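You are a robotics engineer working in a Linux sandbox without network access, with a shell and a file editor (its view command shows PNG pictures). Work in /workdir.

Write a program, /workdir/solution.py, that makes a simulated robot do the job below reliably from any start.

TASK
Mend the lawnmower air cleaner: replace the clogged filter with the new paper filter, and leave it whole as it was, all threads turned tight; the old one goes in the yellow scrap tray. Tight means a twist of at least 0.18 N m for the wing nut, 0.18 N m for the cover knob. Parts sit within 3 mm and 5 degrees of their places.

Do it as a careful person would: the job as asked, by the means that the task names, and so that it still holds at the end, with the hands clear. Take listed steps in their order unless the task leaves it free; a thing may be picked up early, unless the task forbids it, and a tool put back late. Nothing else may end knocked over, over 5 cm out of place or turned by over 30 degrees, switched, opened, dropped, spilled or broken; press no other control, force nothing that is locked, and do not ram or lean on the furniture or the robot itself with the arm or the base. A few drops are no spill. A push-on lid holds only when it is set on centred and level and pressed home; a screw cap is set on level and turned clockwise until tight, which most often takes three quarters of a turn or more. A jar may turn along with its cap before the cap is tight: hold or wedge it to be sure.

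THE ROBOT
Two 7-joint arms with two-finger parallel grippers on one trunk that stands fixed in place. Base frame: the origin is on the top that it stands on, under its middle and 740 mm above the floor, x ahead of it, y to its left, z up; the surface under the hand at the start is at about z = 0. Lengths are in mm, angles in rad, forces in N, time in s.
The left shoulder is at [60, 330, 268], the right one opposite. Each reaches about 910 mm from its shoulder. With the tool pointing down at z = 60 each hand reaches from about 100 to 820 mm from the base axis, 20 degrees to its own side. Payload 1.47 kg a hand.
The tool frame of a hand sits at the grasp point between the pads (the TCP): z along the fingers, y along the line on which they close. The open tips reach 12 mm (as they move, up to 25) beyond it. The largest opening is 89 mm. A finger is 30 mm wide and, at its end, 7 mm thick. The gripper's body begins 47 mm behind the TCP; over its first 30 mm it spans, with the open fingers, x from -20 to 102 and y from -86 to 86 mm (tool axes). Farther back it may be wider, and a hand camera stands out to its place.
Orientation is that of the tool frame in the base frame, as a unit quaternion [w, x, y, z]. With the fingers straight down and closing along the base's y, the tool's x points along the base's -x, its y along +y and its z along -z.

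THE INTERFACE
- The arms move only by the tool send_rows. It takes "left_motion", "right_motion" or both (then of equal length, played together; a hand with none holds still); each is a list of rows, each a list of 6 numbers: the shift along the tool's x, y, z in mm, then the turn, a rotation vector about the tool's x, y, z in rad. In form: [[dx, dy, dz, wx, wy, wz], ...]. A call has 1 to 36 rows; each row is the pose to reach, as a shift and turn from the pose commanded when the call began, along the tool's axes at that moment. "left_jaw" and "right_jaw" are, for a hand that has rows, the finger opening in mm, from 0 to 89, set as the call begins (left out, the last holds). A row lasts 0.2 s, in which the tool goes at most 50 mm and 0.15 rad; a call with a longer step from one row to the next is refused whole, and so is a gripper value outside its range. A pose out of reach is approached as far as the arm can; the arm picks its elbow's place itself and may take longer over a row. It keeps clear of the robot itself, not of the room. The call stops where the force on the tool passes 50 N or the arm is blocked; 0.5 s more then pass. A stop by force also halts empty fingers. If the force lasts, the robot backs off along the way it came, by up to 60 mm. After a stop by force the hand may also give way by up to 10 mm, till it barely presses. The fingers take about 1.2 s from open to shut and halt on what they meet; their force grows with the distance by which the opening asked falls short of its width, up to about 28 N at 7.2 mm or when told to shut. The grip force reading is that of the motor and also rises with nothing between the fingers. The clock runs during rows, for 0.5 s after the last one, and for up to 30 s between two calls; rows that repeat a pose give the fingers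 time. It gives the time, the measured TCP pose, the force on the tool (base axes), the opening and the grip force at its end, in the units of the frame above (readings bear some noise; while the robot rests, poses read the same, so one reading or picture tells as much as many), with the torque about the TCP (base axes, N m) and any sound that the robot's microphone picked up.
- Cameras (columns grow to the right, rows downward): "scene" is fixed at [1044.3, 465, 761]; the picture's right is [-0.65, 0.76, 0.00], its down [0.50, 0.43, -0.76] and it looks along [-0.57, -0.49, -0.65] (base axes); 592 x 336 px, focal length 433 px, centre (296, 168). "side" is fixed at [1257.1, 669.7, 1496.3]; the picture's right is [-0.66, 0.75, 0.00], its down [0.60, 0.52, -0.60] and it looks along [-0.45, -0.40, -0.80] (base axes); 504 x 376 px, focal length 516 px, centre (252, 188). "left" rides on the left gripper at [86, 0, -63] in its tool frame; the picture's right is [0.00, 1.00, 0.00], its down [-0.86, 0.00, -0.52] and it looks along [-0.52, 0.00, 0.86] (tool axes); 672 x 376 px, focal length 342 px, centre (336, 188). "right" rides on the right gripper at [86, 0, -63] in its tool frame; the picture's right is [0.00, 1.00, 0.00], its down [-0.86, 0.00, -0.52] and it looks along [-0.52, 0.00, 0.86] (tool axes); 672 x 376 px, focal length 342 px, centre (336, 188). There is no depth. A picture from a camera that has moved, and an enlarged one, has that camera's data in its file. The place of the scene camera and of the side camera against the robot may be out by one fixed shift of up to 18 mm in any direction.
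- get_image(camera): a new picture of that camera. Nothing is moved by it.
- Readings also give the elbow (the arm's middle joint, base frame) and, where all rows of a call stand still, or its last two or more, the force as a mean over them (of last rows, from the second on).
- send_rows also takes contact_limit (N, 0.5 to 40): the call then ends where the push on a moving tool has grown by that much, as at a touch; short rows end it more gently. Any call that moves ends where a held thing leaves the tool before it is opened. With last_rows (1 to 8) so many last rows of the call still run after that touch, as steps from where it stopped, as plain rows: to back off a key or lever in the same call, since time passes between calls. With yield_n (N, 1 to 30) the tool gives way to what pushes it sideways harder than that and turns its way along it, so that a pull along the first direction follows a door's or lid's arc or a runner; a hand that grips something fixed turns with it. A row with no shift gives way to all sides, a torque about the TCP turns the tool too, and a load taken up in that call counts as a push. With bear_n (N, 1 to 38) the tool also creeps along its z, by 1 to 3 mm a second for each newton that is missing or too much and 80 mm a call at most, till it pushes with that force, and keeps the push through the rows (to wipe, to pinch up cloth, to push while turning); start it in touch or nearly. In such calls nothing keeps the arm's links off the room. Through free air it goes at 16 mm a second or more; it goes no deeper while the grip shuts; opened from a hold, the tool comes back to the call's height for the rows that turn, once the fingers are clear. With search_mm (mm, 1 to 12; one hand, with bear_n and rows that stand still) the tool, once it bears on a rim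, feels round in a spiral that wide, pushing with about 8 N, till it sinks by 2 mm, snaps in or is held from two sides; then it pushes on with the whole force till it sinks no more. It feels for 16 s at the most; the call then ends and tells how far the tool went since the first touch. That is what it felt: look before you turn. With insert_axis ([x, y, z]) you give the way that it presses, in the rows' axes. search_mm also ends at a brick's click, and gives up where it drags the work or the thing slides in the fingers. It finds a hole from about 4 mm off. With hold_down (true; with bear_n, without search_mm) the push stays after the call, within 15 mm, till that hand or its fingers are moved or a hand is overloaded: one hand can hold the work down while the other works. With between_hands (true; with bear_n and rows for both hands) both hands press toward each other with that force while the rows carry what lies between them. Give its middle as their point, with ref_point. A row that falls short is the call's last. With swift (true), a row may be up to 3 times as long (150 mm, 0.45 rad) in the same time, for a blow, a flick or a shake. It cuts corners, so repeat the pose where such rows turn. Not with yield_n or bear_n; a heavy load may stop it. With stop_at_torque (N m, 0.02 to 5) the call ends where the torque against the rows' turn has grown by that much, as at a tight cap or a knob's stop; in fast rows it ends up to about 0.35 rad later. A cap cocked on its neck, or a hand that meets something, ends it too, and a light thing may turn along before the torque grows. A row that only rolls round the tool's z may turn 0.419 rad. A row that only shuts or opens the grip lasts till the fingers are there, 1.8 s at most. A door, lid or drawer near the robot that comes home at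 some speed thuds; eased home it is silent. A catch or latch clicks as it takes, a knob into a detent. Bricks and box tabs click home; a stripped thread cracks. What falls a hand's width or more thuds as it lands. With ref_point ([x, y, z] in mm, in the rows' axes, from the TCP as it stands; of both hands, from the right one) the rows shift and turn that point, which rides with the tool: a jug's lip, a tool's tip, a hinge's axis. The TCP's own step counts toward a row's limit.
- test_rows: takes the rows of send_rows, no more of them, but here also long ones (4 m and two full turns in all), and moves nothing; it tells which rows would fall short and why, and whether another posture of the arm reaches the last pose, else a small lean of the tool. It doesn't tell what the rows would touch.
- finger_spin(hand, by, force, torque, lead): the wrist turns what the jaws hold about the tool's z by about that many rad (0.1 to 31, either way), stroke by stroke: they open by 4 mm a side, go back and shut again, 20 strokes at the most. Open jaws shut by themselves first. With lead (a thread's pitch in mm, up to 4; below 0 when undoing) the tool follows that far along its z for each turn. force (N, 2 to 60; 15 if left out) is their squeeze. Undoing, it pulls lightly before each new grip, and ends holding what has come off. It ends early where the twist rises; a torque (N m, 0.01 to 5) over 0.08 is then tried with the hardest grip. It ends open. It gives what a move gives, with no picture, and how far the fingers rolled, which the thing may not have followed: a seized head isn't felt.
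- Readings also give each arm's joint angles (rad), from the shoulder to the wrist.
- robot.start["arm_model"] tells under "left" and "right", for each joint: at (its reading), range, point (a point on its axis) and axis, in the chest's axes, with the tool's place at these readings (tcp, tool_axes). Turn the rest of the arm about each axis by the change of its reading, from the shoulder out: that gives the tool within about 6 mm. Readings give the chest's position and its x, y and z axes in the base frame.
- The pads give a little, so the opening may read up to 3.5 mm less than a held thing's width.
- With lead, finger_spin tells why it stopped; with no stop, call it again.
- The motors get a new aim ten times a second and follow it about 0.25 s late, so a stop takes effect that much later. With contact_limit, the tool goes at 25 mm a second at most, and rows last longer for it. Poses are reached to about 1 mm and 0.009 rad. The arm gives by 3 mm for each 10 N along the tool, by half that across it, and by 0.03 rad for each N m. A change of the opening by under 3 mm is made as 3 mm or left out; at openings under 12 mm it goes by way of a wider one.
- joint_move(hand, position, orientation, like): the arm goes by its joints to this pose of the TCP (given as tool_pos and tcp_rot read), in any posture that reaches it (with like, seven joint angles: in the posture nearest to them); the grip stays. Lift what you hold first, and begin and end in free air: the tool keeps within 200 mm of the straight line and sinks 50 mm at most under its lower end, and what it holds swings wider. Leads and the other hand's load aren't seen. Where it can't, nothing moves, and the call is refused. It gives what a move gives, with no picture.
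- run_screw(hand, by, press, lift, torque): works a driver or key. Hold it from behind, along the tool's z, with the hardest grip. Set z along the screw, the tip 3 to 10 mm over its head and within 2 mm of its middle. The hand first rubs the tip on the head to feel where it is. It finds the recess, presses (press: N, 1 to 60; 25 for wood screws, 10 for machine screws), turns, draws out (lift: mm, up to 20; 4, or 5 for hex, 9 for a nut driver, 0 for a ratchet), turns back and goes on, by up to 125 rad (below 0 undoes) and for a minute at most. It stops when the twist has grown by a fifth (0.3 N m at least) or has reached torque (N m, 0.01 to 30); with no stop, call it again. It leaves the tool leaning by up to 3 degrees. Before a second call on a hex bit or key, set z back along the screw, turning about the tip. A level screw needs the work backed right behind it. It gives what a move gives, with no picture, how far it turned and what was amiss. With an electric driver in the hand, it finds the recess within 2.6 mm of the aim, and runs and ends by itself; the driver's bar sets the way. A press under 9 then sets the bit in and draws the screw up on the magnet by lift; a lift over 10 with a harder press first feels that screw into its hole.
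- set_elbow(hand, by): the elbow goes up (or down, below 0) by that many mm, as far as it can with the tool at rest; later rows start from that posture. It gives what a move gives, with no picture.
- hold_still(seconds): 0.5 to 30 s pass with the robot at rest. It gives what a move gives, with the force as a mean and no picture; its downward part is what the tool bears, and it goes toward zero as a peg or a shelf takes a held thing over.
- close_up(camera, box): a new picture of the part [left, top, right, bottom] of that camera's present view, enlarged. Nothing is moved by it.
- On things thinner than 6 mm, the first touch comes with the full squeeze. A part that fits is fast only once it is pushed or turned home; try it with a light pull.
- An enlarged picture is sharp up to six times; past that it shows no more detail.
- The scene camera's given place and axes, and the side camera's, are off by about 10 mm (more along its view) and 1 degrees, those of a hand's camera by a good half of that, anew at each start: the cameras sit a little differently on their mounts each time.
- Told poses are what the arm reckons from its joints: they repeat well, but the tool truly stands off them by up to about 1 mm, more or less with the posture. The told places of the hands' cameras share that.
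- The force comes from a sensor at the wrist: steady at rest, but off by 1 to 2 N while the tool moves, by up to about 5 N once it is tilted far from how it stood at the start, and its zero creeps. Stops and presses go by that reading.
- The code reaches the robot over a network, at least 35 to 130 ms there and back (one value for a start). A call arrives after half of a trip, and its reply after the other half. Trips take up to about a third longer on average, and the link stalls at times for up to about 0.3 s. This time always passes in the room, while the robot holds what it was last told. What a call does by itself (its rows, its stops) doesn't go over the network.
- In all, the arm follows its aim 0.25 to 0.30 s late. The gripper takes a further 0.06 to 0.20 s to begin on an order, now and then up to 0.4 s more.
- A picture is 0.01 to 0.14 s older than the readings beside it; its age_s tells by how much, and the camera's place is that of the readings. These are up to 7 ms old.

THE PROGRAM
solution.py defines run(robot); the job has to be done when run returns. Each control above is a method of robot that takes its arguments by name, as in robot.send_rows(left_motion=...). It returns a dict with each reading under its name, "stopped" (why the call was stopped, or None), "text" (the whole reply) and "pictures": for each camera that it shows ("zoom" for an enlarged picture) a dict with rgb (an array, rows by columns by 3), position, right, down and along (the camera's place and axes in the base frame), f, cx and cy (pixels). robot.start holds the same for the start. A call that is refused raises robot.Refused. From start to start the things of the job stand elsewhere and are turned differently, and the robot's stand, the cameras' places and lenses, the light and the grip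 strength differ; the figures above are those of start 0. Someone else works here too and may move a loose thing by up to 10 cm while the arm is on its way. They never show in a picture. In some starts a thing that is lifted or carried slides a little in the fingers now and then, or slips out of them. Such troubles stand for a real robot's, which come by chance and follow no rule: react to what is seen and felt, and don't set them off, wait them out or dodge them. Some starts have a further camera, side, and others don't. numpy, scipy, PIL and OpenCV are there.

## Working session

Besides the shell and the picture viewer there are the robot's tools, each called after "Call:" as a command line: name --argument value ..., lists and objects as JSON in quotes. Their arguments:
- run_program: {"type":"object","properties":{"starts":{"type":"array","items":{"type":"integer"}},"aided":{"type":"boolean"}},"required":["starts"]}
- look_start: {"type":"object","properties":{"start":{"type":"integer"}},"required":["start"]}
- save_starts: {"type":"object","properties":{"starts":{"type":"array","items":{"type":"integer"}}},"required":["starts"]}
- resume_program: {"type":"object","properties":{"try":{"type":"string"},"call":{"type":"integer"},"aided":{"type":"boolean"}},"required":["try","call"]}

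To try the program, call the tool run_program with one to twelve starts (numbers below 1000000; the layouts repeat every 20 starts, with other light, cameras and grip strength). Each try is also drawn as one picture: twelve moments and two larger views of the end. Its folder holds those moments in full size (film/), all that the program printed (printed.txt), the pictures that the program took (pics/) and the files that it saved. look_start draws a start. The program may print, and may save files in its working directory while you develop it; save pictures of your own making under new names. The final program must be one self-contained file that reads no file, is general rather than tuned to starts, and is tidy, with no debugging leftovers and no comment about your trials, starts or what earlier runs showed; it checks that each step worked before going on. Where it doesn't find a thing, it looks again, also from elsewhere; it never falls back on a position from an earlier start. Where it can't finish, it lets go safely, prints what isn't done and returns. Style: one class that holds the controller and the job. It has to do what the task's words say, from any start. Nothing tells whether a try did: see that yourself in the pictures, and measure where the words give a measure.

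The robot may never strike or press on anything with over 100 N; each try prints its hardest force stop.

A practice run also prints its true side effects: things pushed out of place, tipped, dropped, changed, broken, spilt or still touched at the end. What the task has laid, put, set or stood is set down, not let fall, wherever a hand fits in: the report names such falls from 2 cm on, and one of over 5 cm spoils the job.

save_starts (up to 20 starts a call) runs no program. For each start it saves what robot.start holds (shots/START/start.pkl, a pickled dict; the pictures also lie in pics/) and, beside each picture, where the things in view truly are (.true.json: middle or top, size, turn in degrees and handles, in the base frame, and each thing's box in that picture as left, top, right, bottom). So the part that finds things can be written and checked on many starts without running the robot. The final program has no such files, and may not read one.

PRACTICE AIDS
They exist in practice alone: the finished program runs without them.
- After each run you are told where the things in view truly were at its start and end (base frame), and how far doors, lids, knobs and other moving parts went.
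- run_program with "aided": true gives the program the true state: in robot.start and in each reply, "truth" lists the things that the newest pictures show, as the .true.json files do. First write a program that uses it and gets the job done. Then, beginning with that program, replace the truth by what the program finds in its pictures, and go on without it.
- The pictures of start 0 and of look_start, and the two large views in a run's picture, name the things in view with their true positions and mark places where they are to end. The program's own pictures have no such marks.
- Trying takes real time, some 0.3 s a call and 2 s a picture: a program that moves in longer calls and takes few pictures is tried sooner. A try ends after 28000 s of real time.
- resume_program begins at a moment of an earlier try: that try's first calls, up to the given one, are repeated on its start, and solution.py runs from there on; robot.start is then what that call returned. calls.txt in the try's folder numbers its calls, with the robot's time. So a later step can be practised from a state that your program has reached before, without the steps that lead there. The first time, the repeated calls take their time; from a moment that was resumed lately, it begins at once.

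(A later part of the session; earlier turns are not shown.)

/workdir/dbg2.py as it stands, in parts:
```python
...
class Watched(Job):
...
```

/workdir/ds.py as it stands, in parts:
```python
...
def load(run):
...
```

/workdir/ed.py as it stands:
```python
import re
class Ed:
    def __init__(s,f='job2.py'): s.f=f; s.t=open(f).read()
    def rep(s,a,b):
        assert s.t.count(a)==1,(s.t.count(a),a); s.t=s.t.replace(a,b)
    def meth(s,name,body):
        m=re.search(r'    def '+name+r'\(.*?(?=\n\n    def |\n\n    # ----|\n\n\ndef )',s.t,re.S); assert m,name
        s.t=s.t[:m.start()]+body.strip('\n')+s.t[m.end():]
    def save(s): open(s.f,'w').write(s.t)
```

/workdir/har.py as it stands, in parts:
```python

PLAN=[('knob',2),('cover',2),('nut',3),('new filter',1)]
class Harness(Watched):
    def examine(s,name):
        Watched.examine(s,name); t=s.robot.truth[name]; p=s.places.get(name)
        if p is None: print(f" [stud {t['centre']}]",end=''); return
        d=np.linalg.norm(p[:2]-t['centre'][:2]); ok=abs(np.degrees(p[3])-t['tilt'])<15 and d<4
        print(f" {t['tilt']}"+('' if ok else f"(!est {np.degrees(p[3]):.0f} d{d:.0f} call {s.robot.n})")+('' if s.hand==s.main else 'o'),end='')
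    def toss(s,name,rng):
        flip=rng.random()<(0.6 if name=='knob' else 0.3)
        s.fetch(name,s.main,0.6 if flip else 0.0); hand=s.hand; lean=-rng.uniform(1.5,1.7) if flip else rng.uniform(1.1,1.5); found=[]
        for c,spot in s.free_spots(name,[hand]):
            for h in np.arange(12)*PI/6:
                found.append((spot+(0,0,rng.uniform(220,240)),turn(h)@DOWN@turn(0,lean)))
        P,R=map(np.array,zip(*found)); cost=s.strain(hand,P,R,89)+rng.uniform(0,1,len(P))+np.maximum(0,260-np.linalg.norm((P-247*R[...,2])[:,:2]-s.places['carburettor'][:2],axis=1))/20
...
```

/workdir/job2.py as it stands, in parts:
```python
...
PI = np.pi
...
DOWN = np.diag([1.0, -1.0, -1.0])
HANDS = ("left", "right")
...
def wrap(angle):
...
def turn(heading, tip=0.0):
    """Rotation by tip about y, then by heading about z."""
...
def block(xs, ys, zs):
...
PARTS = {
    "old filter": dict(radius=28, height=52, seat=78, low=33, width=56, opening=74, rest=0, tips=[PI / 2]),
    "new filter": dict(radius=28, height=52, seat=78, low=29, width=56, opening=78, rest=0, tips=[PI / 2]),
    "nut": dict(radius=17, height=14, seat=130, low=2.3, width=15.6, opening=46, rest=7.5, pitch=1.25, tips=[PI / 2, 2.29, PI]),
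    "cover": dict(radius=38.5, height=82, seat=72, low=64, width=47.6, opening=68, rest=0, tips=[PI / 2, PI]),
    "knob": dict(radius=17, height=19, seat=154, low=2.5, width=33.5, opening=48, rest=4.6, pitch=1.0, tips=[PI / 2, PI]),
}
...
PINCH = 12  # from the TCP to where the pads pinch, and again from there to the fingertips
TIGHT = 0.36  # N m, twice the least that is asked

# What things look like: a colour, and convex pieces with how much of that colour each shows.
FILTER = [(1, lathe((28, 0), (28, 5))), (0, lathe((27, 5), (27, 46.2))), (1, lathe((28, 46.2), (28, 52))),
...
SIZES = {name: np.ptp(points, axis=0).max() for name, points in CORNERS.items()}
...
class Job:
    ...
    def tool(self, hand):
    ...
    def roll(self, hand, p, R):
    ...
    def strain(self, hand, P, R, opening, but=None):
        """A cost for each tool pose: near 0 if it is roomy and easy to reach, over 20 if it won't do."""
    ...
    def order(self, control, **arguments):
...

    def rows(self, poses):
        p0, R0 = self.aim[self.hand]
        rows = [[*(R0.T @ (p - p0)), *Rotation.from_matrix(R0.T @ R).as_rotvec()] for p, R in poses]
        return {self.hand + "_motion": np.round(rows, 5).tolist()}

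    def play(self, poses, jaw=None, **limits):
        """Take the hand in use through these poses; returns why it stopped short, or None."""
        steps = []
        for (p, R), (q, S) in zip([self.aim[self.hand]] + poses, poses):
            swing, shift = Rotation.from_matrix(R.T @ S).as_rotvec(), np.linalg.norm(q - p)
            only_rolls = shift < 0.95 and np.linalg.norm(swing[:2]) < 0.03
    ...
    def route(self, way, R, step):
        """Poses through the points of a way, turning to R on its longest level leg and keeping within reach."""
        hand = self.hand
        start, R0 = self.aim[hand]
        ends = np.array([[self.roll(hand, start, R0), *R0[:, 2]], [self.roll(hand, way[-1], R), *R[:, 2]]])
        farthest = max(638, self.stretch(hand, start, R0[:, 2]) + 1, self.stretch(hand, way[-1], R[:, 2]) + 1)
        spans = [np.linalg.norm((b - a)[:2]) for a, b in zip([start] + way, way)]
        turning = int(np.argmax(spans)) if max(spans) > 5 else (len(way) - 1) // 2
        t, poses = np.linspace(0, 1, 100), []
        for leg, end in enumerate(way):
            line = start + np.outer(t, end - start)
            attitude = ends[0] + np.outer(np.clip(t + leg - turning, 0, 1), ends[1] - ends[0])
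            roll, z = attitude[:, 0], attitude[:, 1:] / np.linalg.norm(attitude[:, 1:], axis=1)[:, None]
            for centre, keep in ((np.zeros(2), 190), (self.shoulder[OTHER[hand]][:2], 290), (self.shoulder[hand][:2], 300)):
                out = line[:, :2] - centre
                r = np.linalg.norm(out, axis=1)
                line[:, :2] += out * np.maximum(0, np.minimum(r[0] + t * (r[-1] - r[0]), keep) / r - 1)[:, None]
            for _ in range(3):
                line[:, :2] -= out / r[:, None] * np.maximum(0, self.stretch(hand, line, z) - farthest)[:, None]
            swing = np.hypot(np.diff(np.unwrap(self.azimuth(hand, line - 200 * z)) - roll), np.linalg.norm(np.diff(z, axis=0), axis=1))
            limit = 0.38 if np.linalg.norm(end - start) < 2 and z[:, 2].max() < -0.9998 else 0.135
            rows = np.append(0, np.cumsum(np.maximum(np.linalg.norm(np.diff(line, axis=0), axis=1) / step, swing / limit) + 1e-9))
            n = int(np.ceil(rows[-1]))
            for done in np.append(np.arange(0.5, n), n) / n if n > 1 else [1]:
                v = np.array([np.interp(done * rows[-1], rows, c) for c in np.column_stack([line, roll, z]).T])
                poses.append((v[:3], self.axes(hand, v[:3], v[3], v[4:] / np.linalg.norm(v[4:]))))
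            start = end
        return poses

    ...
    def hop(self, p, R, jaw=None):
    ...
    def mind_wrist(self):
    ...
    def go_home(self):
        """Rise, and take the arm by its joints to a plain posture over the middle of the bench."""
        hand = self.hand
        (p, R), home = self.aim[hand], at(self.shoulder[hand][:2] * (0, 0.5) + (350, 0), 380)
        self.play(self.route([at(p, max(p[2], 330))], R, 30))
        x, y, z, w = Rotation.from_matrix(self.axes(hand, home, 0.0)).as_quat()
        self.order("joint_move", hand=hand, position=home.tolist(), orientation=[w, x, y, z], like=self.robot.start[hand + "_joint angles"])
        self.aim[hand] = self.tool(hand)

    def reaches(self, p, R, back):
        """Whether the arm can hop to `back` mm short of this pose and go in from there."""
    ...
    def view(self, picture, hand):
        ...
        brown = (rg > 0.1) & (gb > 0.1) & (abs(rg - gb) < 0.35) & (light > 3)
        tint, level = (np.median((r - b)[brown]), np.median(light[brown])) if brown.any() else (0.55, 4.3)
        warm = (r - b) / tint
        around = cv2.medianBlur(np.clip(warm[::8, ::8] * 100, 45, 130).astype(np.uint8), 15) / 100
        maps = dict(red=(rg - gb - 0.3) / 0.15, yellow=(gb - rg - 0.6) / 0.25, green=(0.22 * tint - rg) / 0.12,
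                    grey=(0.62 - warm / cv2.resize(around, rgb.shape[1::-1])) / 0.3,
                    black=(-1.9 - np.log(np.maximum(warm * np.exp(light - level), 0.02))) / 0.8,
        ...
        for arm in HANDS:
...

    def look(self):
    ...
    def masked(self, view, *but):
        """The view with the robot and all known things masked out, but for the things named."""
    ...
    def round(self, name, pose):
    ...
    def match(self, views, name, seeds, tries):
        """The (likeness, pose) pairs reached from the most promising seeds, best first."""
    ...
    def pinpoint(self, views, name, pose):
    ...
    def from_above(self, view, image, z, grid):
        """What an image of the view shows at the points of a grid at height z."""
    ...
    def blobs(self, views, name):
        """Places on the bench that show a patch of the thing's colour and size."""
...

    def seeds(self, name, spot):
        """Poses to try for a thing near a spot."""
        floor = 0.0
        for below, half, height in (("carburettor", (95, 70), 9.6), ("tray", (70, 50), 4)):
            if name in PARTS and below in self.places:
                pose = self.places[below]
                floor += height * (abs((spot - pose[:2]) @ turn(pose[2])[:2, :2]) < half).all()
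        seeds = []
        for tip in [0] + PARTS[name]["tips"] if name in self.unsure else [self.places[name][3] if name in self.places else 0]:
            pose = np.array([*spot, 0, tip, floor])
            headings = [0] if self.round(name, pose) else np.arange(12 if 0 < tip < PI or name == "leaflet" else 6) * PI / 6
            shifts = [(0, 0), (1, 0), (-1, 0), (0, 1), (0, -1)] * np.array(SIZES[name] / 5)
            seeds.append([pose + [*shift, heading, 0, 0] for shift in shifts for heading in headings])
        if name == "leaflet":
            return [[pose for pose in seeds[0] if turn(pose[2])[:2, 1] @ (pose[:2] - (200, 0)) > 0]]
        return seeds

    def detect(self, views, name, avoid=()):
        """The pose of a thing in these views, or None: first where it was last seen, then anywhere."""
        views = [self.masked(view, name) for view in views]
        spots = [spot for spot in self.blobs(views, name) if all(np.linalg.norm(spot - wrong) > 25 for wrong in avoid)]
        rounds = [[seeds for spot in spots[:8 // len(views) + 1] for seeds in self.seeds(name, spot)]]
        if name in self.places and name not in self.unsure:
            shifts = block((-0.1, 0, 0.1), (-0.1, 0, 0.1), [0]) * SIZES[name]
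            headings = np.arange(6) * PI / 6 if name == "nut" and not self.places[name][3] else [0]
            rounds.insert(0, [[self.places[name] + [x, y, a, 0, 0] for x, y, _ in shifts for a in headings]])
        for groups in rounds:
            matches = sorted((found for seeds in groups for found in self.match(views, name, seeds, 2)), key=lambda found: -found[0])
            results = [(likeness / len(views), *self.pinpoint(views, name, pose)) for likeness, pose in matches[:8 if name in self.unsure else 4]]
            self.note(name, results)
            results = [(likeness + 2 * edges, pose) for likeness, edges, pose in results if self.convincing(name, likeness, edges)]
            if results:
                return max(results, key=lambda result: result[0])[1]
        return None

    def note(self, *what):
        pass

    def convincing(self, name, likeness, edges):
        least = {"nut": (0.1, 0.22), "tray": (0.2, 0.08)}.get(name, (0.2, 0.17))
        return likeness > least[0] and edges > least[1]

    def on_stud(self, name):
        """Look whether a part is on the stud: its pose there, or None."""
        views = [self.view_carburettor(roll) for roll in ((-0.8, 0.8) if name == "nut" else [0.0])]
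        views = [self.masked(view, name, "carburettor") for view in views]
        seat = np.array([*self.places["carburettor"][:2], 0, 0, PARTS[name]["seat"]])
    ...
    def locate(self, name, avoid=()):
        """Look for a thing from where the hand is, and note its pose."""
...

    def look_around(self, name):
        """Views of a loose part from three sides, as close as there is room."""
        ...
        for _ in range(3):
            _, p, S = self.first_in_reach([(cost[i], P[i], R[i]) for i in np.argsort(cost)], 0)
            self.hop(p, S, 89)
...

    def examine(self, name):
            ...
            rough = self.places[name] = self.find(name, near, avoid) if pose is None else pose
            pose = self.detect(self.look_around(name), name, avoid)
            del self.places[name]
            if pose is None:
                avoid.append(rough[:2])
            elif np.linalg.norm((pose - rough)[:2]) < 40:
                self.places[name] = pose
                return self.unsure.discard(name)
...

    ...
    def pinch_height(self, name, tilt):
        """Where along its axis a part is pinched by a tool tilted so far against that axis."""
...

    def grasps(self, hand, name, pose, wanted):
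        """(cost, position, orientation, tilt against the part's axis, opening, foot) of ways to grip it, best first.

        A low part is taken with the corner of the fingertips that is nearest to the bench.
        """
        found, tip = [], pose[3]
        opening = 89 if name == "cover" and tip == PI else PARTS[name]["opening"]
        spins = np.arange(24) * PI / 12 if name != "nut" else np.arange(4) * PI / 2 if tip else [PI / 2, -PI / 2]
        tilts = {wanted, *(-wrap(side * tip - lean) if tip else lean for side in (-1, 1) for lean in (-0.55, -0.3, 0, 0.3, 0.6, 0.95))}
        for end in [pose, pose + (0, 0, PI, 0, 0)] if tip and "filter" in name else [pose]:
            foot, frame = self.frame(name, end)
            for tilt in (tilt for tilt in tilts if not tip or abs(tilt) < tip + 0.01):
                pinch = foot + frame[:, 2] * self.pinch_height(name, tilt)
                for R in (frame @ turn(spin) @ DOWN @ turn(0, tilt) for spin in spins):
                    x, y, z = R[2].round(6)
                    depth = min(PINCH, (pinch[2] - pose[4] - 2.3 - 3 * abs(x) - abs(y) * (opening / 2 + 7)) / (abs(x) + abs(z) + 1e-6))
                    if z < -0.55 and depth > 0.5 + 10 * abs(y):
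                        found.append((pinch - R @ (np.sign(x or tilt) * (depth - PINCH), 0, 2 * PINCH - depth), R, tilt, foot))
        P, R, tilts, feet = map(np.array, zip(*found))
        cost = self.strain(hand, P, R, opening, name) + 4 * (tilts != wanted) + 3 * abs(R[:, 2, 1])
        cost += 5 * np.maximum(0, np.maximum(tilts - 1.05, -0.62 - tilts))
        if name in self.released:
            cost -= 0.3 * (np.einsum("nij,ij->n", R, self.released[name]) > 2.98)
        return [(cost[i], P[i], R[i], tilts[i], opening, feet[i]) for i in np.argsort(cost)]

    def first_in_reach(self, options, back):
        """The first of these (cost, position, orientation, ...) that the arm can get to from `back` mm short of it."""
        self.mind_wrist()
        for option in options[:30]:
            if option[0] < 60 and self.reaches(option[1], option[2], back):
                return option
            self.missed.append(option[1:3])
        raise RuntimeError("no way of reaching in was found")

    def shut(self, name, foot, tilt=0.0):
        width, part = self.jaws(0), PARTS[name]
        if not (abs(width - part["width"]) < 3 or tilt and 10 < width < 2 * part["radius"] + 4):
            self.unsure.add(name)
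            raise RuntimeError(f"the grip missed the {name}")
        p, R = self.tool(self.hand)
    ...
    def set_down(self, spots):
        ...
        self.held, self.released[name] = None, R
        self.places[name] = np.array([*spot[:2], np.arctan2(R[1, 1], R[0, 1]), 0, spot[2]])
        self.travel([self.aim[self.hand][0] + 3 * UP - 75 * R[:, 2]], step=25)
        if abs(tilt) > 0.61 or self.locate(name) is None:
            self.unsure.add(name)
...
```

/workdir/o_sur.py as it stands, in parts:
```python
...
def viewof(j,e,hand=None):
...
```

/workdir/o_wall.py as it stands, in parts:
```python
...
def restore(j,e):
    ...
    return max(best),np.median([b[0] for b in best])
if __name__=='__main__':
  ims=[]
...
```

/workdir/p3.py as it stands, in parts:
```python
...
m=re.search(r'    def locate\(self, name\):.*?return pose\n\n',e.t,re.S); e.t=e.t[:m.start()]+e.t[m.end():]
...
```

```bash
cd /workdir && cp job2.py job2_e.py && cat > p5.py <<'EOF'
from ed import Ed
e=Ed()
e.meth('rows','''
    def rows(self, poses):
        (p0, R0), rows = self.aim[self.hand], [np.zeros(6)]
        for p, R in poses:
            swing = Rotation.from_matrix(R0.T @ R).as_rotvec()
            if np.linalg.norm(swing - rows[-1][3:]) > PI:  # past half a turn: go on the same way round
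                swing *= 1 - 2 * PI / np.linalg.norm(swing)
            rows.append(np.append(R0.T @ (p - p0), swing))
        return {self.hand + "_motion": np.round(rows[1:], 5).tolist()}
''')
e.rep('like=self.robot.start[hand + "_joint angles"])','like=PLAIN_POSTURE)')
e.rep('TIGHT = 0.36  # N m, twice the least that is asked\n','TIGHT = 0.36  # N m, twice the least that is asked\nPLAIN_POSTURE = [0.5, -0.3, 0.0, 2.1, 0.0, 1.4, 0.0]  # joint angles: elbow up, fingers down\n')
e.rep('''        tint, level = (np.median((r - b)[brown]), np.median(light[brown])) if brown.any() else (0.55, 4.3)
''','''        tint, cast, level = [np.median(m[brown]) for m in (r - b, gb - rg, light)] if brown.any() else (0.55, 0.0, 4.3)
''')
e.rep('''grey=(0.62 - warm / cv2.resize(around, rgb.shape[1::-1])) / 0.3,''','''grey=np.minimum((0.62 - warm / cv2.resize(around, rgb.shape[1::-1])) / 0.3, (0.22 + cast + rg - gb) / 0.12),''')
e.rep('rest=4.6, pitch=1.0, tips=[PI / 2, PI])','rest=4.6, pitch=1.0, tips=[PI / 2])')
e.meth('seeds','''
    def seeds(self, name, spot):
        """Groups of like poses to try for a thing near a spot."""
        spots = spot + [(0, 0), (1, 0), (-1, 0), (0, 1), (0, -1)] * np.array(SIZES[name] / 5)
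        floors, groups = np.zeros(5), []
        for below, half, height in (("carburettor", (95, 70), 9.6), ("tray", (70, 50), 4)):
            if name in PARTS and below in self.places:
                pose = self.places[below]
                floors += height * (abs((spots - pose[:2]) @ turn(pose[2])[:2, :2]) < half).all(axis=1)
        for tip in [0] + PARTS[name]["tips"] if name in self.unsure else [self.places[name][3] if name in self.places else 0]:
            headings = np.arange(6).reshape(1, 6) * PI / 6
            if 0 < tip < PI:
                headings = np.arange(12).reshape(4, 3) * PI / 6
            elif name == "leaflet":
                headings = np.arctan2(spot[1], spot[0] - 200) + headings - 2.9
            elif name in PARTS and name != "nut":
                headings = [[0]]
            groups += [[np.array([*xy, heading, tip, floor]) for xy in spots for heading in group] for group in headings for floor in set(floors)]
        return groups
''')
e.meth('detect','''
    def detect(self, views, name, avoid=()):
        """The pose of a thing in these views, or None: first where it was last seen, then anywhere."""
        views = [self.masked(view, name) for view in views]
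        spots = [spot for spot in self.blobs(views, name) if all(np.linalg.norm(spot - wrong) > 25 for wrong in avoid)]
        rounds = [(1, [seeds for spot in spots[:8 // len(views)] for seeds in self.seeds(name, spot)])]
        if name in self.places and name not in self.unsure:
            shifts = block((-0.1, 0, 0.1), (-0.1, 0, 0.1), [0]) * SIZES[name]
            headings = np.arange(6) * PI / 6 if name == "nut" and not self.places[name][3] else [0]
            rounds.insert(0, (2, [[self.places[name] + [x, y, a, 0, 0] for x, y, _ in shifts for a in headings]]))
        for tries, groups in rounds:
            matches = sorted((found for seeds in groups for found in self.match(views, name, seeds, tries)), key=lambda found: -found[0])
            results = [(likeness / len(views), *self.pinpoint(views, name, pose)) for likeness, pose in matches[:8 if name in self.unsure else 4]]
            self.note(name, results)
            results = [(likeness + 2 * edges, pose) for likeness, edges, pose in results if self.convincing(name, likeness, edges)]
            if results:
                return max(results, key=lambda result: result[0])[1]
        return None

    def shows_hole(self, views, pose):
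        """Whether the knob's upper face has a dark spot in its middle."""
        grid, depths = pose[:2] + np.mgrid[-12:12.1:0.5, -12:12.1:0.5].T, []
        for view in views:
            light = np.log(self.from_above(view, view["rgb"][..., 1].copy(), pose[4] + 18.5, grid) + 4)
            spot = cv2.GaussianBlur(light, (0, 0), 2)
            depths.append((cv2.morphologyEx(spot, cv2.MORPH_CLOSE, np.ones((17, 17))) - spot)[18:31, 18:31].max())
        self.note("hole", np.round(depths, 2))
        return np.median(depths) > 0.35
''')
e.rep('''        for _ in range(3):
            _, p, S = self.first_in_reach([(cost[i], P[i], R[i]) for i in np.argsort(cost)], 0)
            self.hop(p, S, 89)
            views.append(self.look())
            cost += 1.5 * (1 + R[..., 0] @ S[:, 0]) ** 2
        return views
''','''        for _ in range(3):
            _, p, S = self.first_in_reach([(cost[i], P[i], R[i]) for i in np.argsort(cost)], 0)
            self.hop(p, S, 89)
            views.append(self.look())
            cost += 1.5 * (1 + R[..., 0] @ S[:, 0]) ** 2
        return views
''')
e.rep('''            pose = self.detect(self.look_around(name), name, avoid)
            del self.places[name]
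            if pose is None:
                avoid.append(rough[:2])
            elif np.linalg.norm((pose - rough)[:2]) < 40:
''','''            views = self.look_around(name)
            pose = self.detect(views, name)
            del self.places[name]
            if pose is None:
                avoid.append(rough[:2])
            elif np.linalg.norm((pose - rough)[:2]) < 40:
                if name == "knob" and pose[3] == 0:
                    pose[3] = PI * self.shows_hole(views, pose)
                elif name == "knob" and rough[3] and np.cos((pose - rough)[2]) < 0:  # its two faces look alike
                    pose[2] += PI
''')
e.meth('first_in_reach','''
    def first_in_reach(self, options, back):
        """The first of these (cost, position, orientation, ...) that the arm can get to from `back` mm short of it."""
        self.mind_wrist()
        for _ in range(20):
            if not options or options[0][0] > 60:
                break
            p, R = options[0][1:3]
            if self.reaches(p, R, back):
                return options[0]
            options = [option for option in options if np.linalg.norm(option[1] - p) > 60 or (option[2] * R).sum() < 2.92]
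        self.go_home()
        raise RuntimeError("no way of reaching in was found")
''')
e.rep('''        self.places[name] = np.array([*spot[:2], np.arctan2(R[1, 1], R[0, 1]), 0, spot[2]])
''','''        axis, upright = R @ (DOWN @ turn(0, tilt))[2], abs(tilt) < 0.62
        x, y = (R[:, 1] if upright else axis)[:2]
        self.places[name] = np.array([*spot[:2], np.arctan2(y, x), PI / 2 * (axis[2] < 0.7), spot[2]])
''')
e.rep('''        if abs(tilt) > 0.61 or self.locate(name) is None:''','''        if not upright or self.locate(name) is None:''')
e.meth('grasps','''
    def grasps(self, hand, name, pose, wanted):
        """(cost, position, orientation, tilt against the part's axis, opening, foot) of ways to grip it, best first.

        A low part is taken with the corner of the fingertips that is nearest to the bench.
        """
        found, options, tip, part = [], [], pose[3], PARTS[name]
        openings = [89] if name == "cover" and tip == PI else [part["opening"], part["width"] + 9]
        spins = np.arange(24) * PI / 12 if name != "nut" else np.arange(4) * PI / 2 if tip else [PI / 2, -PI / 2]
        tilts = {wanted, *(-wrap(side * tip - lean) if tip else lean for side in (-1, 1) for lean in (-0.55, -0.3, 0, 0.3, 0.6, 0.95))}
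        for end in [pose, pose + (0, 0, PI, 0, 0)] if tip and "filter" in name else [pose]:
            foot, frame = self.frame(name, end)
            for tilt in (tilt for tilt in tilts if not tip or abs(tilt) < tip + 0.35):
                pinch = foot + frame[:, 2] * self.pinch_height(name, tilt)
                for R in (frame @ turn(spin) @ DOWN @ turn(0, tilt) for spin in spins):
                    x, y, z = R[2].round(6)
                    depth = min(PINCH, (pinch[2] - pose[4] - 2.3 - 3 * abs(x) - abs(y) * (openings[0] / 2 + 7)) / (abs(x) + abs(z) + 1e-6))
                    if z < -0.55 and depth > 0.5 + 10 * abs(y):
                        found.append((pinch - R @ (np.sign(x or tilt) * (depth - PINCH), 0, 2 * PINCH - depth), R, tilt, foot))
        P, R, tilts, feet = map(np.array, zip(*found))
        cost = 4 * (tilts != wanted) + 3 * abs(R[:, 2, 1]) + 5 * np.maximum(0, np.maximum(tilts - 1.05, -0.62 - tilts))
        if name in self.released:
            cost -= 0.3 * (np.einsum("nij,ij->n", R, self.released[name]) > 2.98)
        for narrow, opening in enumerate(openings):
            options += zip(cost + 3 * narrow + self.strain(hand, P, R, opening, name), P, R, tilts, [opening] * len(P), feet)
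        return sorted(options, key=lambda option: option[0])
''')
e.save()
EOF
python p5.py && cat > o_ex.py <<'EOF'
from crop import *
import sys,time
def run(r,only=None):
    d=ds.load(r); j=mk(int(r.split('start')[1])); notes=[]
    j.note=lambda *a: notes.append(a)
    la=[e for e in d if e['job'] and 'look_around' in e['tag']]
    groups=[]
    for e in la:
        k=d.index(e) if 0 else [i for i,x in enumerate(d) if x is e][0]
        if groups and groups[-1][0]==k-1 and len(groups[-1][1])<3 and e['n']-groups[-1][1][-1]['n']<12: groups[-1][0]=k; groups[-1][1].append(e)
        else: groups.append([k,[e]])
    for _,g in groups:
        name=sorted(g[0]['job']['unsure'])[0]; t=g[-1]['truth'][name]
        if only and name not in only: continue
        views=[]
        for e in g: restore(j,e); views.append(viewof(j,e))
        rough=j.places[name]
        if np.linalg.norm(rough[:2]-t['centre'][:2])>60 and '-f' not in sys.argv: continue
        t0=time.time(); p=j.detect(views,name); res=notes[-1][1]; hole=''
        if p is not None and name=='knob' and p[3]==0: hole=(j.shows_hole(views,p),notes[-1][1])
        print(r,g[-1]['n'],len(g),name,t['tilt'],t['yaw'],'->',None if p is None else (round(np.degrees(p[3])),round(np.degrees(p[2])),np.round(p[:2]-t['centre'][:2],1),p[4]),hole,' | '.join(f"{a:.2f} {b:.2f} t{q[3]:.1f}" for a,b,q in sorted(res,key=lambda x:-x[0]-2*x[1])[:3]),round(time.time()-t0,1),flush=True)
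if __name__=='__main__': run(sys.argv[1],[a for a in sys.argv[2:] if a[0]!='-'])
EOF
(python o_ex.py 030_start9 > /tmp/a.txt 2>&1 & python o_ex.py 030_start3 > /tmp/b.txt 2>&1; wait); cat /tmp/a.txt /tmp/b.txt
```

```text
030_start9 81 3 knob 0 143.0 -> (0, 0, array([-0.8, -0.2]), np.float64(0.0)) (np.False_, array([0.05, 0.  , 0.04], dtype=float32)) 0.44 0.35 t0.0 | 0.29 0.16 t1.6 | 0.28 0.14 t1.6 0.8
030_start9 115 2 knob 180 -141.0 -> (0, 0, array([0.3, 0.6]), np.float64(0.0)) (np.True_, array([1.82, 1.51], dtype=float32)) 0.52 0.29 t0.0 | 0.35 0.16 t1.6 | 0.35 0.15 t1.6 1.0
030_start9 156 3 knob 180 -141.0 -> (0, 0, array([0.6, 1.2]), np.float64(0.0)) (np.True_, array([1.37, 2.21, 0.94], dtype=float32)) 0.49 0.26 t0.0 | 0.29 0.14 t1.6 | 0.31 0.14 t1.6 0.8
030_start9 182 2 knob 90 -14.0 -> (90, 80, array([0.3, 1.9]), np.float64(0.0))  0.47 0.30 t1.6 | 0.47 0.30 t1.6 | 0.47 0.28 t1.6 1.0
030_start9 231 3 knob 90 -14.0 -> (90, 75, array([0.5, 1.5]), np.float64(0.0))  0.46 0.29 t1.6 | 0.46 0.29 t1.6 | 0.48 0.24 t1.6 0.8
030_start9 251 2 knob 180 6.0 -> (0, 0, array([-0.7,  0.9]), np.float64(0.0)) (np.True_, array([1.8 , 1.68], dtype=float32)) 0.52 0.23 t0.0 | 0.34 0.12 t1.6 | 0.32 0.13 t1.6 1.0
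030_start9 292 3 knob 180 6.0 -> (0, 0, array([-0.5,  0.6]), np.float64(0.0)) (np.True_, array([2.15, 1.59, 1.62], dtype=float32)) 0.52 0.23 t0.0 | 0.33 0.14 t1.6 | 0.32 0.14 t1.6 0.8
030_start9 354 3 cover 90 -1.0 -> (90, 269, array([-0.3, -0.1]), np.float64(0.0))  0.59 0.25 t1.6 | 0.59 0.25 t1.6 | 0.43 0.15 t1.6 1.5
030_start9 384 3 cover 90 -1.0 -> (90, 270, array([-0.6,  0.2]), np.float64(0.0))  0.60 0.26 t1.6 | 0.60 0.25 t1.6 | 0.46 0.15 t1.6 1.4
030_start9 452 3 cover 90 -1.0 -> (90, 269, array([-0.4,  0.2]), np.float64(0.0))  0.60 0.26 t1.6 | 0.60 0.26 t1.6 | 0.45 0.10 t1.6 1.5
030_start9 506 3 cover 90 -1.0 -> (90, 269, array([-0.5,  0.2]), np.float64(0.0))  0.59 0.26 t1.6 | 0.59 0.26 t1.6 | 0.46 0.15 t1.6 1.5
030_start3 73 2 knob 0 -11.0 -> (0, 0, array([ 0.1, -1. ]), np.float64(0.0)) (np.False_, array([0.  , 0.03], dtype=float32)) 0.57 0.31 t0.0 | 0.34 0.12 t1.6 | 0.31 0.14 t1.6 0.8
030_start3 114 3 knob 0 -11.0 -> (0, 0, array([0.5, 0.1]), np.float64(0.0)) (np.False_, array([0.04, 0.  , 0.06], dtype=float32)) 0.49 0.26 t0.0 | 0.27 0.12 t1.6 | 0.23 0.13 t1.6 0.8
030_start3 143 3 knob 90 -105.0 -> (90, -15, array([ 1.3, -1.2]), np.float64(0.0))  0.46 0.33 t1.6 | 0.46 0.33 t1.6 | 0.46 0.31 t1.6 0.9
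030_start3 165 3 knob 180 173.0 -> (0, 0, array([ 1. , -1.7]), np.float64(0.0)) (np.True_, array([1.68, 2.07, 2.26], dtype=float32)) 0.55 0.25 t0.0 | 0.12 0.25 t1.6 | 0.33 0.14 t1.6 0.9
030_start3 189 3 knob 90 -148.0 -> (90, 122, array([ 0.4, -0.6]), np.float64(0.0))  0.58 0.29 t1.6 | 0.58 0.28 t1.6 | 0.39 0.19 t1.6 0.8
030_start3 225 3 knob 0 40.0 -> (0, 0, array([-0.4, -1.2]), np.float64(0.0)) (np.False_, array([0.01, 0.  , 0.  ], dtype=float32)) 0.54 0.33 t0.0 | 0.31 0.15 t1.6 | 0.31 0.14 t1.6 0.9
030_start3 267 3 knob 0 -58.0 -> (0, 0, array([ 0.6, -0.3]), np.float64(0.0)) (np.False_, array([0.07, 0.  , 0.06], dtype=float32)) 0.54 0.23 t0.0 | 0.26 0.11 t1.6 | 0.28 0.10 t1.6 0.9
030_start3 287 3 knob 0 -58.0 -> (0, 0, array([-0.4,  0. ]), np.float64(0.0)) (np.False_, array([0.02, 0.  , 0.11], dtype=float32)) 0.45 0.24 t0.0 | 0.22 0.12 t1.6 | 0.22 0.12 t1.6 0.9
030_start3 357 3 cover 0 -70.0 -> (0, 0, array([ 0.2, -1. ]), np.float64(0.0))  0.76 0.26 t0.0 | 0.38 0.07 t1.6 | 0.38 0.06 t1.6 1.4
030_start3 391 2 cover 0 -100.0 -> (0, 0, array([ 0.3, -0.5]), np.float64(0.0))  0.68 0.29 t0.0 | 0.42 0.08 t1.6 | 0.36 0.09 t1.6 1.3
030_start3 432 3 cover 0 -100.0 -> (0, 0, array([ 0.3, -0.7]), np.float64(0.0))  0.68 0.30 t0.0 | 0.35 0.08 t1.6 | 0.34 0.07 t1.6 0.9
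030_start3 529 3 nut 131 84.0 -> (131, 173, array([ 0.3, -0.7]), np.float64(9.6))  0.12 0.28 t2.3 | 0.12 0.27 t2.3 | 0.13 0.23 t1.6 4.6
030_start3 829 3 nut 131 84.0 -> (131, 173, array([ 0.5, -0.8]), np.float64(9.6))  0.10 0.32 t2.3 | 0.10 0.32 t2.3 | 0.13 0.22 t0.0 4.6
030_start3 1045 3 nut 131 84.0 -> (131, 173, array([ 0.8, -0.6]), np.float64(9.6))  0.11 0.32 t2.3 | 0.11 0.31 t2.3 | 0.13 0.23 t1.6 4.7
030_start3 1171 2 nut 131 84.0 -> (131, 173, array([-1.8,  2.1]), np.float64(9.6))  0.10 0.24 t2.3 | 0.08 0.22 t1.6 | 0.07 0.19 t2.3 4.3
030_start3 1219 3 nut 131 84.0 -> None  0.10 0.25 t2.3 | 0.10 0.25 t2.3 | 0.08 0.22 t1.6 3.3
```

```bash
cd /workdir && python - <<'EOF'
from ed import Ed
e=Ed()
e.rep('for floor in set(floors)]','for floor in np.unique(floors)]')
e.rep('"nut": (0.1, 0.22)','"nut": (0.08, 0.22)')
e.rep('np.median(depths) > 0.35','np.median(depths) > 0.45')
e.save()
EOF
cat > o_loc.py <<'EOF'
from crop import *
import sys,time,glob,collections
out=collections.defaultdict(list)
for r in sorted(sum([glob.glob(f'runs/{a}*') for a in sys.argv[1:]],[])):
    r=r[5:]
    try: d=ds.load(r)
    except Exception: continue
    j=mk(int(r.split('start')[1])); notes=[]; j.note=lambda *a: notes.append(a)
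    for e in d:
        if e['job'] and ('pick/locate' in e['tag'] or 'set_down/locate' in e['tag']):
            restore(j,e); p=j.tool(e['hand'])[0]
            c=[n for n in j.places if n in PARTS]
            name=min(c,key=lambda n:np.linalg.norm(j.places[n][:2]-p[:2])); t=e['truth'][name]
            if len(j.places[name])!=5: continue
            q=j.detect([viewof(j,e)],name); best=max(notes[-1][1],key=lambda x:x[0]+2*x[1]) if notes[-1][1] else (0,0)
            err=None if q is None else np.linalg.norm(q[:2]-t['centre'][:2])
            out[name].append((best[0],best[1],err or 0))
            if err is None or err>2.5: print(r,e['n'],name,t['tilt'],err,np.round(best[:2],2),np.round(np.linalg.norm(j.places[name][:2]-t['centre'][:2])))
for k,v in out.items(): print(k,len(v),np.round(np.percentile(v,[0,10,50,100],axis=0),2).tolist())
EOF
(python o_loc.py 025 026 > /tmp/a.txt 2>&1 & python - > /tmp/b.txt 2>&1 <<'EOF'
from crop import *
d=ds.load('030_start9'); j=mk(9); e=d[-1]; restore(j,e); j.unsure=set()
j.places['cover']=np.array([447,173,np.radians(269),PI/2,0])
for h in HANDS:
    j.hand=h
    for o in j.grasps(h,'cover',j.places['cover'],0.0)[:5]: print(h,round(o[0],1),np.round(o[1]),np.round(o[2][:,2],2),round(o[3],2),o[4],round(j.roll(h,o[1],o[2]),2))
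d=ds.load('030_start3'); j=mk(3); e=[e for e in d if e['n']==529][0]; restore(j,e); j.unsure=set()
j.places['nut']=np.array([472,-21,np.radians(173),2.29,9.6])
for h in HANDS:
    j.hand=h
    for o in j.grasps(h,'nut',j.places['nut'],0.0)[:5]: print(h,round(o[0],1),np.round(o[1]),np.round(o[2][:,2],2),round(o[3],2),o[4],round(j.roll(h,o[1],o[2]),2))
EOF
wait); cat /tmp/a.txt /tmp/b.txt
```

```text
025_start108 120 nut 178 3.4370347897691116 [0.35 0.31] 2.0
025_start108 129 nut 180 3.4210286423584506 [0.35 0.33] 3.0
025_start108 132 nut 180 3.78631855802768 [0.32 0.28] 3.0
025_start108 141 nut 180 3.7482252221221577 [0.35 0.34] 4.0
025_start108 177 nut 180 5.15504927195811 [0.3  0.29] 4.0
025_start108 194 nut 180 4.3085857748057315 [0.27 0.3 ] 5.0
025_start108 197 nut 180 5.231545239590071 [0.3  0.25] 4.0
025_start108 214 nut 180 3.999229647045904 [0.34 0.32] 6.0
025_start108 217 nut 180 5.549769893761176 [0.3  0.29] 4.0
025_start108 234 nut 180 3.8264712236372915 [0.3  0.33] 5.0
025_start108 237 nut 180 4.719580854683517 [0.28 0.3 ] 4.0
025_start108 254 nut 180 3.566979904073137 [0.33 0.32] 5.0
025_start108 257 nut 180 5.333154752895479 [0.27 0.28] 4.0
025_start108 276 nut 180 3.900669474047381 [0.32 0.33] 5.0
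025_start108 279 nut 180 5.00361746771774 [0.29 0.28] 4.0
025_start108 296 nut 180 3.477101280642232 [0.35 0.32] 5.0
025_start117 183 new filter 90 5.729882722655742 [0.71 0.28] 7.0
025_start117 186 new filter 90 4.619161242950041 [0.71 0.27] 6.0
025_start117 196 new filter 0 4.282765181014136 [0.56 0.36] 2.0
knob 16 [[0.4, 0.26, 0.48], [0.41, 0.29, 0.77], [0.53, 0.35, 1.07], [0.68, 0.43, 2.34]]
cover 17 [[0.58, 0.24, 0.29], [0.65, 0.26, 0.58], [0.77, 0.29, 0.93], [0.85, 0.38, 1.36]]
nut 120 [[0.19, 0.25, 0.07], [0.32, 0.3, 0.35], [0.37, 0.36, 0.91], [0.49, 0.47, 5.55]]
old filter 16 [[0.36, 0.3, 0.14], [0.4, 0.34, 0.25], [0.48, 0.4, 0.59], [0.72, 0.5, 2.15]]
new filter 22 [[0.56, 0.27, 0.09], [0.61, 0.28, 0.27], [0.7, 0.36, 0.73], [0.77, 0.42, 5.73]]
left 24.0 [449. 143.  49.] [-0.25 -0.29 -0.92] 1.87 68 1.26
left 26.0 [449. 143.  49.] [-0.25 -0.29 -0.92] -1.87 68 -1.88
left 29.3 [449. 143.  49.] [-0.25 -0.29 -0.92] 1.87 56.6 1.26
left 31.4 [449. 143.  49.] [-0.25 -0.29 -0.92] -1.87 56.6 -1.88
left 32.4 [446. 143.  50.] [-0.01 -0.3  -0.96] 1.87 68 1.27
right 34.6 [446. 143.  50.] [-0.01 -0.3  -0.96] -1.87 68 -0.61
right 36.0 [446. 143.  50.] [-0.01 -0.3  -0.96] -1.87 56.6 -0.61
right 36.1 [444. 143.  49.] [ 0.24 -0.3  -0.92] -1.87 56.6 -0.5
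right 38.0 [443. 135.  50.] [ 0.26 -0.   -0.97] -1.57 56.6 -0.6
right 45.4 [443. 129.  49.] [ 0.25  0.29 -0.92] -1.27 56.6 -0.72
left 26.7 [469. -21.  39.] [-0.29  0.04 -0.96] -2.59 24.6 -0.53
left 32.2 [469. -21.  39.] [-0.29  0.04 -0.96] -2.59 46 -0.53
left 70.9 [469. -21.  39.] [-0.29  0.04 -0.96] 2.59 24.6 2.61
left 76.5 [469. -21.  39.] [-0.29  0.04 -0.96] 2.59 46 2.61
left 132.3 [464. -20.  36.] [ 0.  0. -1.] -2.29 24.6 -0.59
right 26.7 [469. -21.  39.] [-0.29  0.04 -0.96] -2.59 24.6 0.7
right 32.3 [469. -21.  39.] [-0.29  0.04 -0.96] -2.59 46 0.7
right 54.3 [469. -21.  39.] [-0.29  0.04 -0.96] 2.59 24.6 -2.45
right 59.9 [469. -21.  39.] [-0.29  0.04 -0.96] 2.59 46 -2.45
right 129.4 [464. -20.  36.] [ 0.  0. -1.] 2.29 24.6 -2.36
```

```bash
cd /workdir && python - <<'EOF'
from ed import Ed
e=Ed()
e.rep('''        openings = [89] if name == "cover" and tip == PI else [part["opening"], part["width"] + 9]
''','''        openings = [89] if name == "cover" and tip == PI else [part["opening"], 41 if name == "nut" and tip else part["width"] + 9]
''')
e.save()
t=open('har.py').read()
t=t.replace("PLAN=[('knob',2),('cover',2),('nut',3),('new filter',1)]","PLAN=[('knob',1),('cover',2),('nut',3),('new filter',1)]\nCAP=800")
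t=t.replace("class Harness(Watched):\n","class Harness(Watched):\n    def order(s,c,**k):\n        if s.robot.n>CAP: raise KeyError('cap')\n        return Watched.order(s,c,**k)\n")
open('har.py','w').write(t)
EOF
cat job2.py dbg2.py har.py > solution.py; python -c "import solution"
```

```text
(no output)
```

Call:
run_program --starts '[9,4,7,12,1,10]' --aided true

```text
start 9: the program ran to its end; ended at 460 s after 233 calls; force stops 0; side effects: ac cover is still touched; picture: runs/031_start9/film.png
truly, at the start (base frame, mm): mower carburettor middle [248.0, -37.0, 84.0], turned -100.0 degrees; paper filter middle [359.0, -242.0, 26.0], turned 120.0 degrees; air filter cover middle [248.0, -37.0, 113.0], turned -100.0 degrees; cover knob middle [248.0, -37.0, 163.0], turned -100.0 degrees; yellow scrap tray top [358.0, 170.0, 4.0], turned -90.0 degrees; leaflet middle [555.0, -86.0, 133.0], turned -92.0 degrees; yellow scrap tray middle [358.0, 170.0, 18.0], turned -90.0 degrees
truly, at the end (base frame, mm): mower carburettor middle [248.0, -37.0, 84.0], turned -100.0 degrees; paper filter middle [359.0, -242.0, 26.0], turned 120.0 degrees; air filter cover middle [465.0, 175.0, 39.0], turned 8.0 degrees; wing nut middle [248.0, -37.0, 137.0], turned -100.0 degrees; cover knob middle [380.0, -110.0, 10.0], turned 65.0 degrees; clogged filter middle [248.0, -37.0, 104.0], turned -100.0 degrees; yellow scrap tray top [355.0, 170.0, 4.0], turned -91.0 degrees; yellow scrap tray middle [355.0, 170.0, 18.0], turned -91.0 degrees; leaflet middle [555.0, -87.0, 133.0], turned -92.0 degrees; pliers middle [48.0, 150.0, 8.0], turned -92.0 degrees
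knob: 0 => tilt 0 [-0. -0.] call 90
cover: 90  at call 138 erect/fetch/pick Trouble: the fingers touched something on the way to the cover.
 90  at call 154 erect/fetch/pick Trouble: the fingers touched something on the way to the cover.
 90  at call 170 erect/fetch/pick Trouble: the fingers touched something on the way to the cover.
 90 90  at call 201 erect/fetch/pick Trouble: the fingers touched something on the way to the cover.
 90  at call 217 erect/fetch/pick Trouble: the fingers touched something on the way to the cover.
 90  at call 233 erect/fetch/pick Trouble: the fingers touched something on the way to the cover.
CRASH 233 RuntimeError('the fingers touched something on the way to the cover') [('run', 1321), ('run', 1314), ('attempt', 1267), ('attempt', 1180)]
main left calls 233 sim 460.4 cpu 26

start 4: the program ran to its end; ended at 1713 s after 801 calls; force stops 0; side effects: none; picture: runs/031_start4/film.png
truly, at the start (base frame, mm): mower carburettor middle [213.0, -43.0, 84.0], turned -93.0 degrees; paper filter middle [316.0, -229.0, 26.0], turned -40.0 degrees; air filter cover middle [213.0, -43.0, 113.0], turned -93.0 degrees; cover knob middle [213.0, -43.0, 163.0], turned -93.0 degrees; yellow scrap tray top [358.0, 170.0, 4.0], turned -90.0 degrees; leaflet middle [560.0, 113.0, 133.0], turned -93.0 degrees; yellow scrap tray middle [358.0, 170.0, 18.0], turned -90.0 degrees
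truly, at the end (base frame, mm): mower carburettor middle [213.0, -43.0, 84.0], turned -93.0 degrees; paper filter middle [321.0, -256.0, 26.0], turned -61.0 degrees; air filter cover middle [370.0, 9.0, 41.0], turned 80.0 degrees; wing nut middle [291.0, 228.0, 6.0], turned 97.0 degrees; cover knob middle [373.0, -125.0, 10.0], turned -46.0 degrees; clogged filter middle [213.0, -43.0, 104.0], turned -92.0 degrees; yellow scrap tray top [358.0, 174.0, 4.0], turned -90.0 degrees; leaflet middle [560.0, 113.0, 133.0], turned -93.0 degrees; yellow scrap tray middle [358.0, 174.0, 18.0], turned -90.0 degrees
knob: 90 180 90 0 => tilt 0 [-0. -1.] call 155
cover: 90o 0 => tilt 0 [-0.  0.] call 290
cover: 0 => tilt 0 [0. 0.] call 327
nut: 180 0 => tilt 0 [ 0. -0.] call 454
nut:  at call 576 erect/fetch/examine/examine Trouble: the nut could not be made out.
  at call 658 erect/fetch/examine/examine Trouble: the nut could not be made out.
 131 131  at call 790 erect/fetch/examine/examine Trouble: the nut could not be made out.
CRASH 801 KeyError('cap') [('hop', 343), ('travel', 304), ('play', 259), ('order', 1285)]
main left calls 801 sim 1709.2 cpu 315

start 7: the program ran to its end; ended at 1247 s after 699 calls; force stops 0; side effects: none; picture: runs/031_start7/film.png
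truly, at the start (base frame, mm): mower carburettor middle [332.0, -43.0, 84.0], turned -97.0 degrees; paper filter middle [400.0, -203.0, 26.0], turned -2.0 degrees; air filter cover middle [332.0, -43.0, 113.0], turned -97.0 degrees; cover knob middle [332.0, -43.0, 163.0], turned -97.0 degrees; yellow scrap tray top [458.0, 270.0, 4.0], turned -90.0 degrees
truly, at the end (base frame, mm): mower carburettor middle [332.0, -43.0, 84.0], turned -97.0 degrees; paper filter middle [400.0, -203.0, 26.0], turned -2.0 degrees; air filter cover middle [402.0, 37.0, 49.0], turned -155.0 degrees; wing nut middle [332.0, -43.0, 137.0], turned -97.0 degrees; cover knob middle [190.0, 20.0, 10.0], turned 126.0 degrees; clogged filter middle [332.0, -43.0, 104.0], turned -97.0 degrees; yellow scrap tray top [458.0, 270.0, 4.0], turned -90.0 degrees; pliers middle [148.0, 250.0, 8.0], turned -92.0 degrees
knob: 180 90 0 => tilt 0 [-1.  1.] call 132
cover:  at call 282 erect/fetch/examine/examine Trouble: the cover could not be made out.
  at call 367 erect/fetch/examine/examine Trouble: the cover could not be made out.
  at call 452 erect/fetch/examine/examine Trouble: the cover could not be made out.
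  at call 537 erect/fetch/examine/examine Trouble: the cover could not be made out.
  at call 622 erect/fetch/examine/examine Trouble: the cover could not be made out.
  at call 699 erect/fetch/examine/examine Trouble: the cover could not be made out.
CRASH 699 RuntimeError('the cover could not be made out') [('run', 1321), ('run', 1314), ('attempt', 1267), ('attempt', 1180)]
main left calls 699 sim 1246.7 cpu 141

start 12: the program ran to its end; ended at 1346 s after 807 calls; force stops 0; side effects: none; picture: runs/031_start12/film.png
truly, at the start (base frame, mm): mower carburettor middle [228.0, 14.0, 84.0], turned -164.0 degrees; paper filter middle [248.0, -196.0, 26.0], turned -171.0 degrees; air filter cover middle [228.0, 14.0, 113.0], turned -164.0 degrees; cover knob middle [228.0, 14.0, 163.0], turned -164.0 degrees; yellow scrap tray top [515.0, 150.0, 4.0], turned -135.0 degrees; leaflet middle [627.0, -33.0, 133.0], turned -130.0 degrees
truly, at the end (base frame, mm): mower carburettor middle [228.0, 14.0, 84.0], turned -164.0 degrees; paper filter middle [248.0, -196.0, 26.0], turned -171.0 degrees; air filter cover middle [300.0, 202.0, 41.0], turned 60.0 degrees; wing nut middle [347.0, 193.0, 7.0], turned -127.0 degrees; cover knob middle [331.0, -110.0, 10.0], turned -30.0 degrees; clogged filter middle [228.0, 14.0, 104.0], turned -164.0 degrees; yellow scrap tray top [519.0, 148.0, 4.0], turned -133.0 degrees; yellow scrap tray middle [519.0, 148.0, 18.0], turned -133.0 degrees; pliers middle [282.0, 355.0, 8.0], turned -137.0 degrees; leaflet middle [627.0, -33.0, 133.0], turned -130.0 degrees
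knob: 180 90 0 => tilt 0 [-1.  1.] call 193
cover: 90 90 0 => tilt 0 [0. 1.] call 334
cover: 90 0 => tilt 0 [-1. -1.] call 413
nut: 0 => tilt 0 [-0. -1.] call 518
nut: 90 90 90 90 0 => tilt 0 [0. 0.] call 655
nut:CRASH 807 KeyError('cap') [('hop', 343), ('travel', 304), ('play', 259), ('order', 1285)]
main right calls 807 sim 1341.5 cpu 148

start 1: the program ran to its end; ended at 1695 s after 802 calls; force stops 0; side effects: none; picture: runs/031_start1/film.png
truly, at the start (base frame, mm): mower carburettor middle [357.0, 60.0, 84.0], turned -88.0 degrees; paper filter middle [386.0, -177.0, 26.0], turned -145.0 degrees; air filter cover middle [357.0, 60.0, 113.0], turned -88.0 degrees; cover knob middle [357.0, 60.0, 163.0], turned -88.0 degrees; yellow scrap tray top [458.0, 270.0, 4.0], turned -90.0 degrees
truly, at the end (base frame, mm): mower carburettor middle [357.0, 60.0, 84.0], turned -88.0 degrees; paper filter middle [364.0, -205.0, 26.0], turned -119.0 degrees; air filter cover middle [201.0, -71.0, 41.0], turned 68.0 degrees; cover knob middle [201.0, 80.0, 10.0], turned -81.0 degrees; clogged filter middle [357.0, 60.0, 104.0], turned -88.0 degrees; yellow scrap tray top [458.0, 270.0, 4.0], turned -90.0 degrees; pliers middle [148.0, 250.0, 8.0], turned -92.0 degrees; yellow scrap tray middle [458.0, 270.0, 18.0], turned -90.0 degrees; leaflet middle [698.0, 137.0, 133.0], turned -87.0 degrees
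knob: 0o => tilt 0 [1. 1.] call 108
cover: 90 0 => tilt 0 [-2. -0.] call 194
cover: 90 0 => tilt 0 [-1. -1.] call 254
nut:  at call 317 toss/fetch/pick/shut Trouble: the grip missed the nut.
 0  at call 454 erect/fetch/examine/examine Trouble: the nut could not be made out.
  at call 588 erect/fetch/examine/examine Trouble: the nut could not be made out.
  at call 724 erect/fetch/examine/examine Trouble: the nut could not be made out.
CRASH 802 KeyError('cap') [('hop', 343), ('travel', 304), ('play', 259), ('order', 1285)]
main left calls 802 sim 1695.0 cpu 390

start 10: the program ran to its end; ended at 871 s after 525 calls; force stops 2, the hardest at 54 N; side effects: none; picture: runs/031_start10/film.png
truly, at the start (base frame, mm): mower carburettor middle [182.0, -15.0, 84.0], turned -77.0 degrees; paper filter middle [349.0, -254.0, 26.0], turned -169.0 degrees; air filter cover middle [182.0, -15.0, 113.0], turned -77.0 degrees; cover knob middle [182.0, -15.0, 163.0], turned -77.0 degrees; yellow scrap tray top [358.0, 170.0, 4.0], turned -90.0 degrees; leaflet middle [563.0, 83.0, 133.0], turned -87.0 degrees; yellow scrap tray middle [358.0, 170.0, 18.0], turned -90.0 degrees
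truly, at the end (base frame, mm): mower carburettor middle [182.0, -15.0, 84.0], turned -77.0 degrees; paper filter middle [349.0, -254.0, 26.0], turned -169.0 degrees; air filter cover middle [182.0, -15.0, 113.0], turned -77.0 degrees; cover knob middle [336.0, 83.0, 17.0], turned 0.0 degrees; yellow scrap tray top [358.0, 171.0, 4.0], turned -90.0 degrees
knob:  at call 243 erect/fetch/examine/examine Trouble: the knob could not be made out.
  at call 330 erect/fetch/examine/examine Trouble: the knob could not be made out.
  at call 423 erect/fetch/examine/examine Trouble: the knob could not be made out.
  at call 516 erect/fetch/examine/examine Trouble: the knob could not be made out.
  at call 521 erect/fetch/examine/examine/look_around/hop/travel Trouble: stopped in row 9 (left hand): the force on the tool passed its limit at 50 N (the readings are from after the stop); the commanded pose is now the measured one.
  at call 525 erect/fetch/examine/examine/look_around/hop/travel Trouble: stopped in row 5 (left hand): the force on the tool passed its limit at 54 N (the readings are from after the stop); the commanded pose is now the measured one.
CRASH 525 RuntimeError('stopped in row 5 (left hand): the force on the tool passed its limit at 54 N (the readings are from after the stop); the commanded pose is now the measured one') [('run', 1321), ('run', 1314), ('attempt', 1267), ('attempt', 1180)]
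main left calls 525 sim 870.8 cpu 95
```

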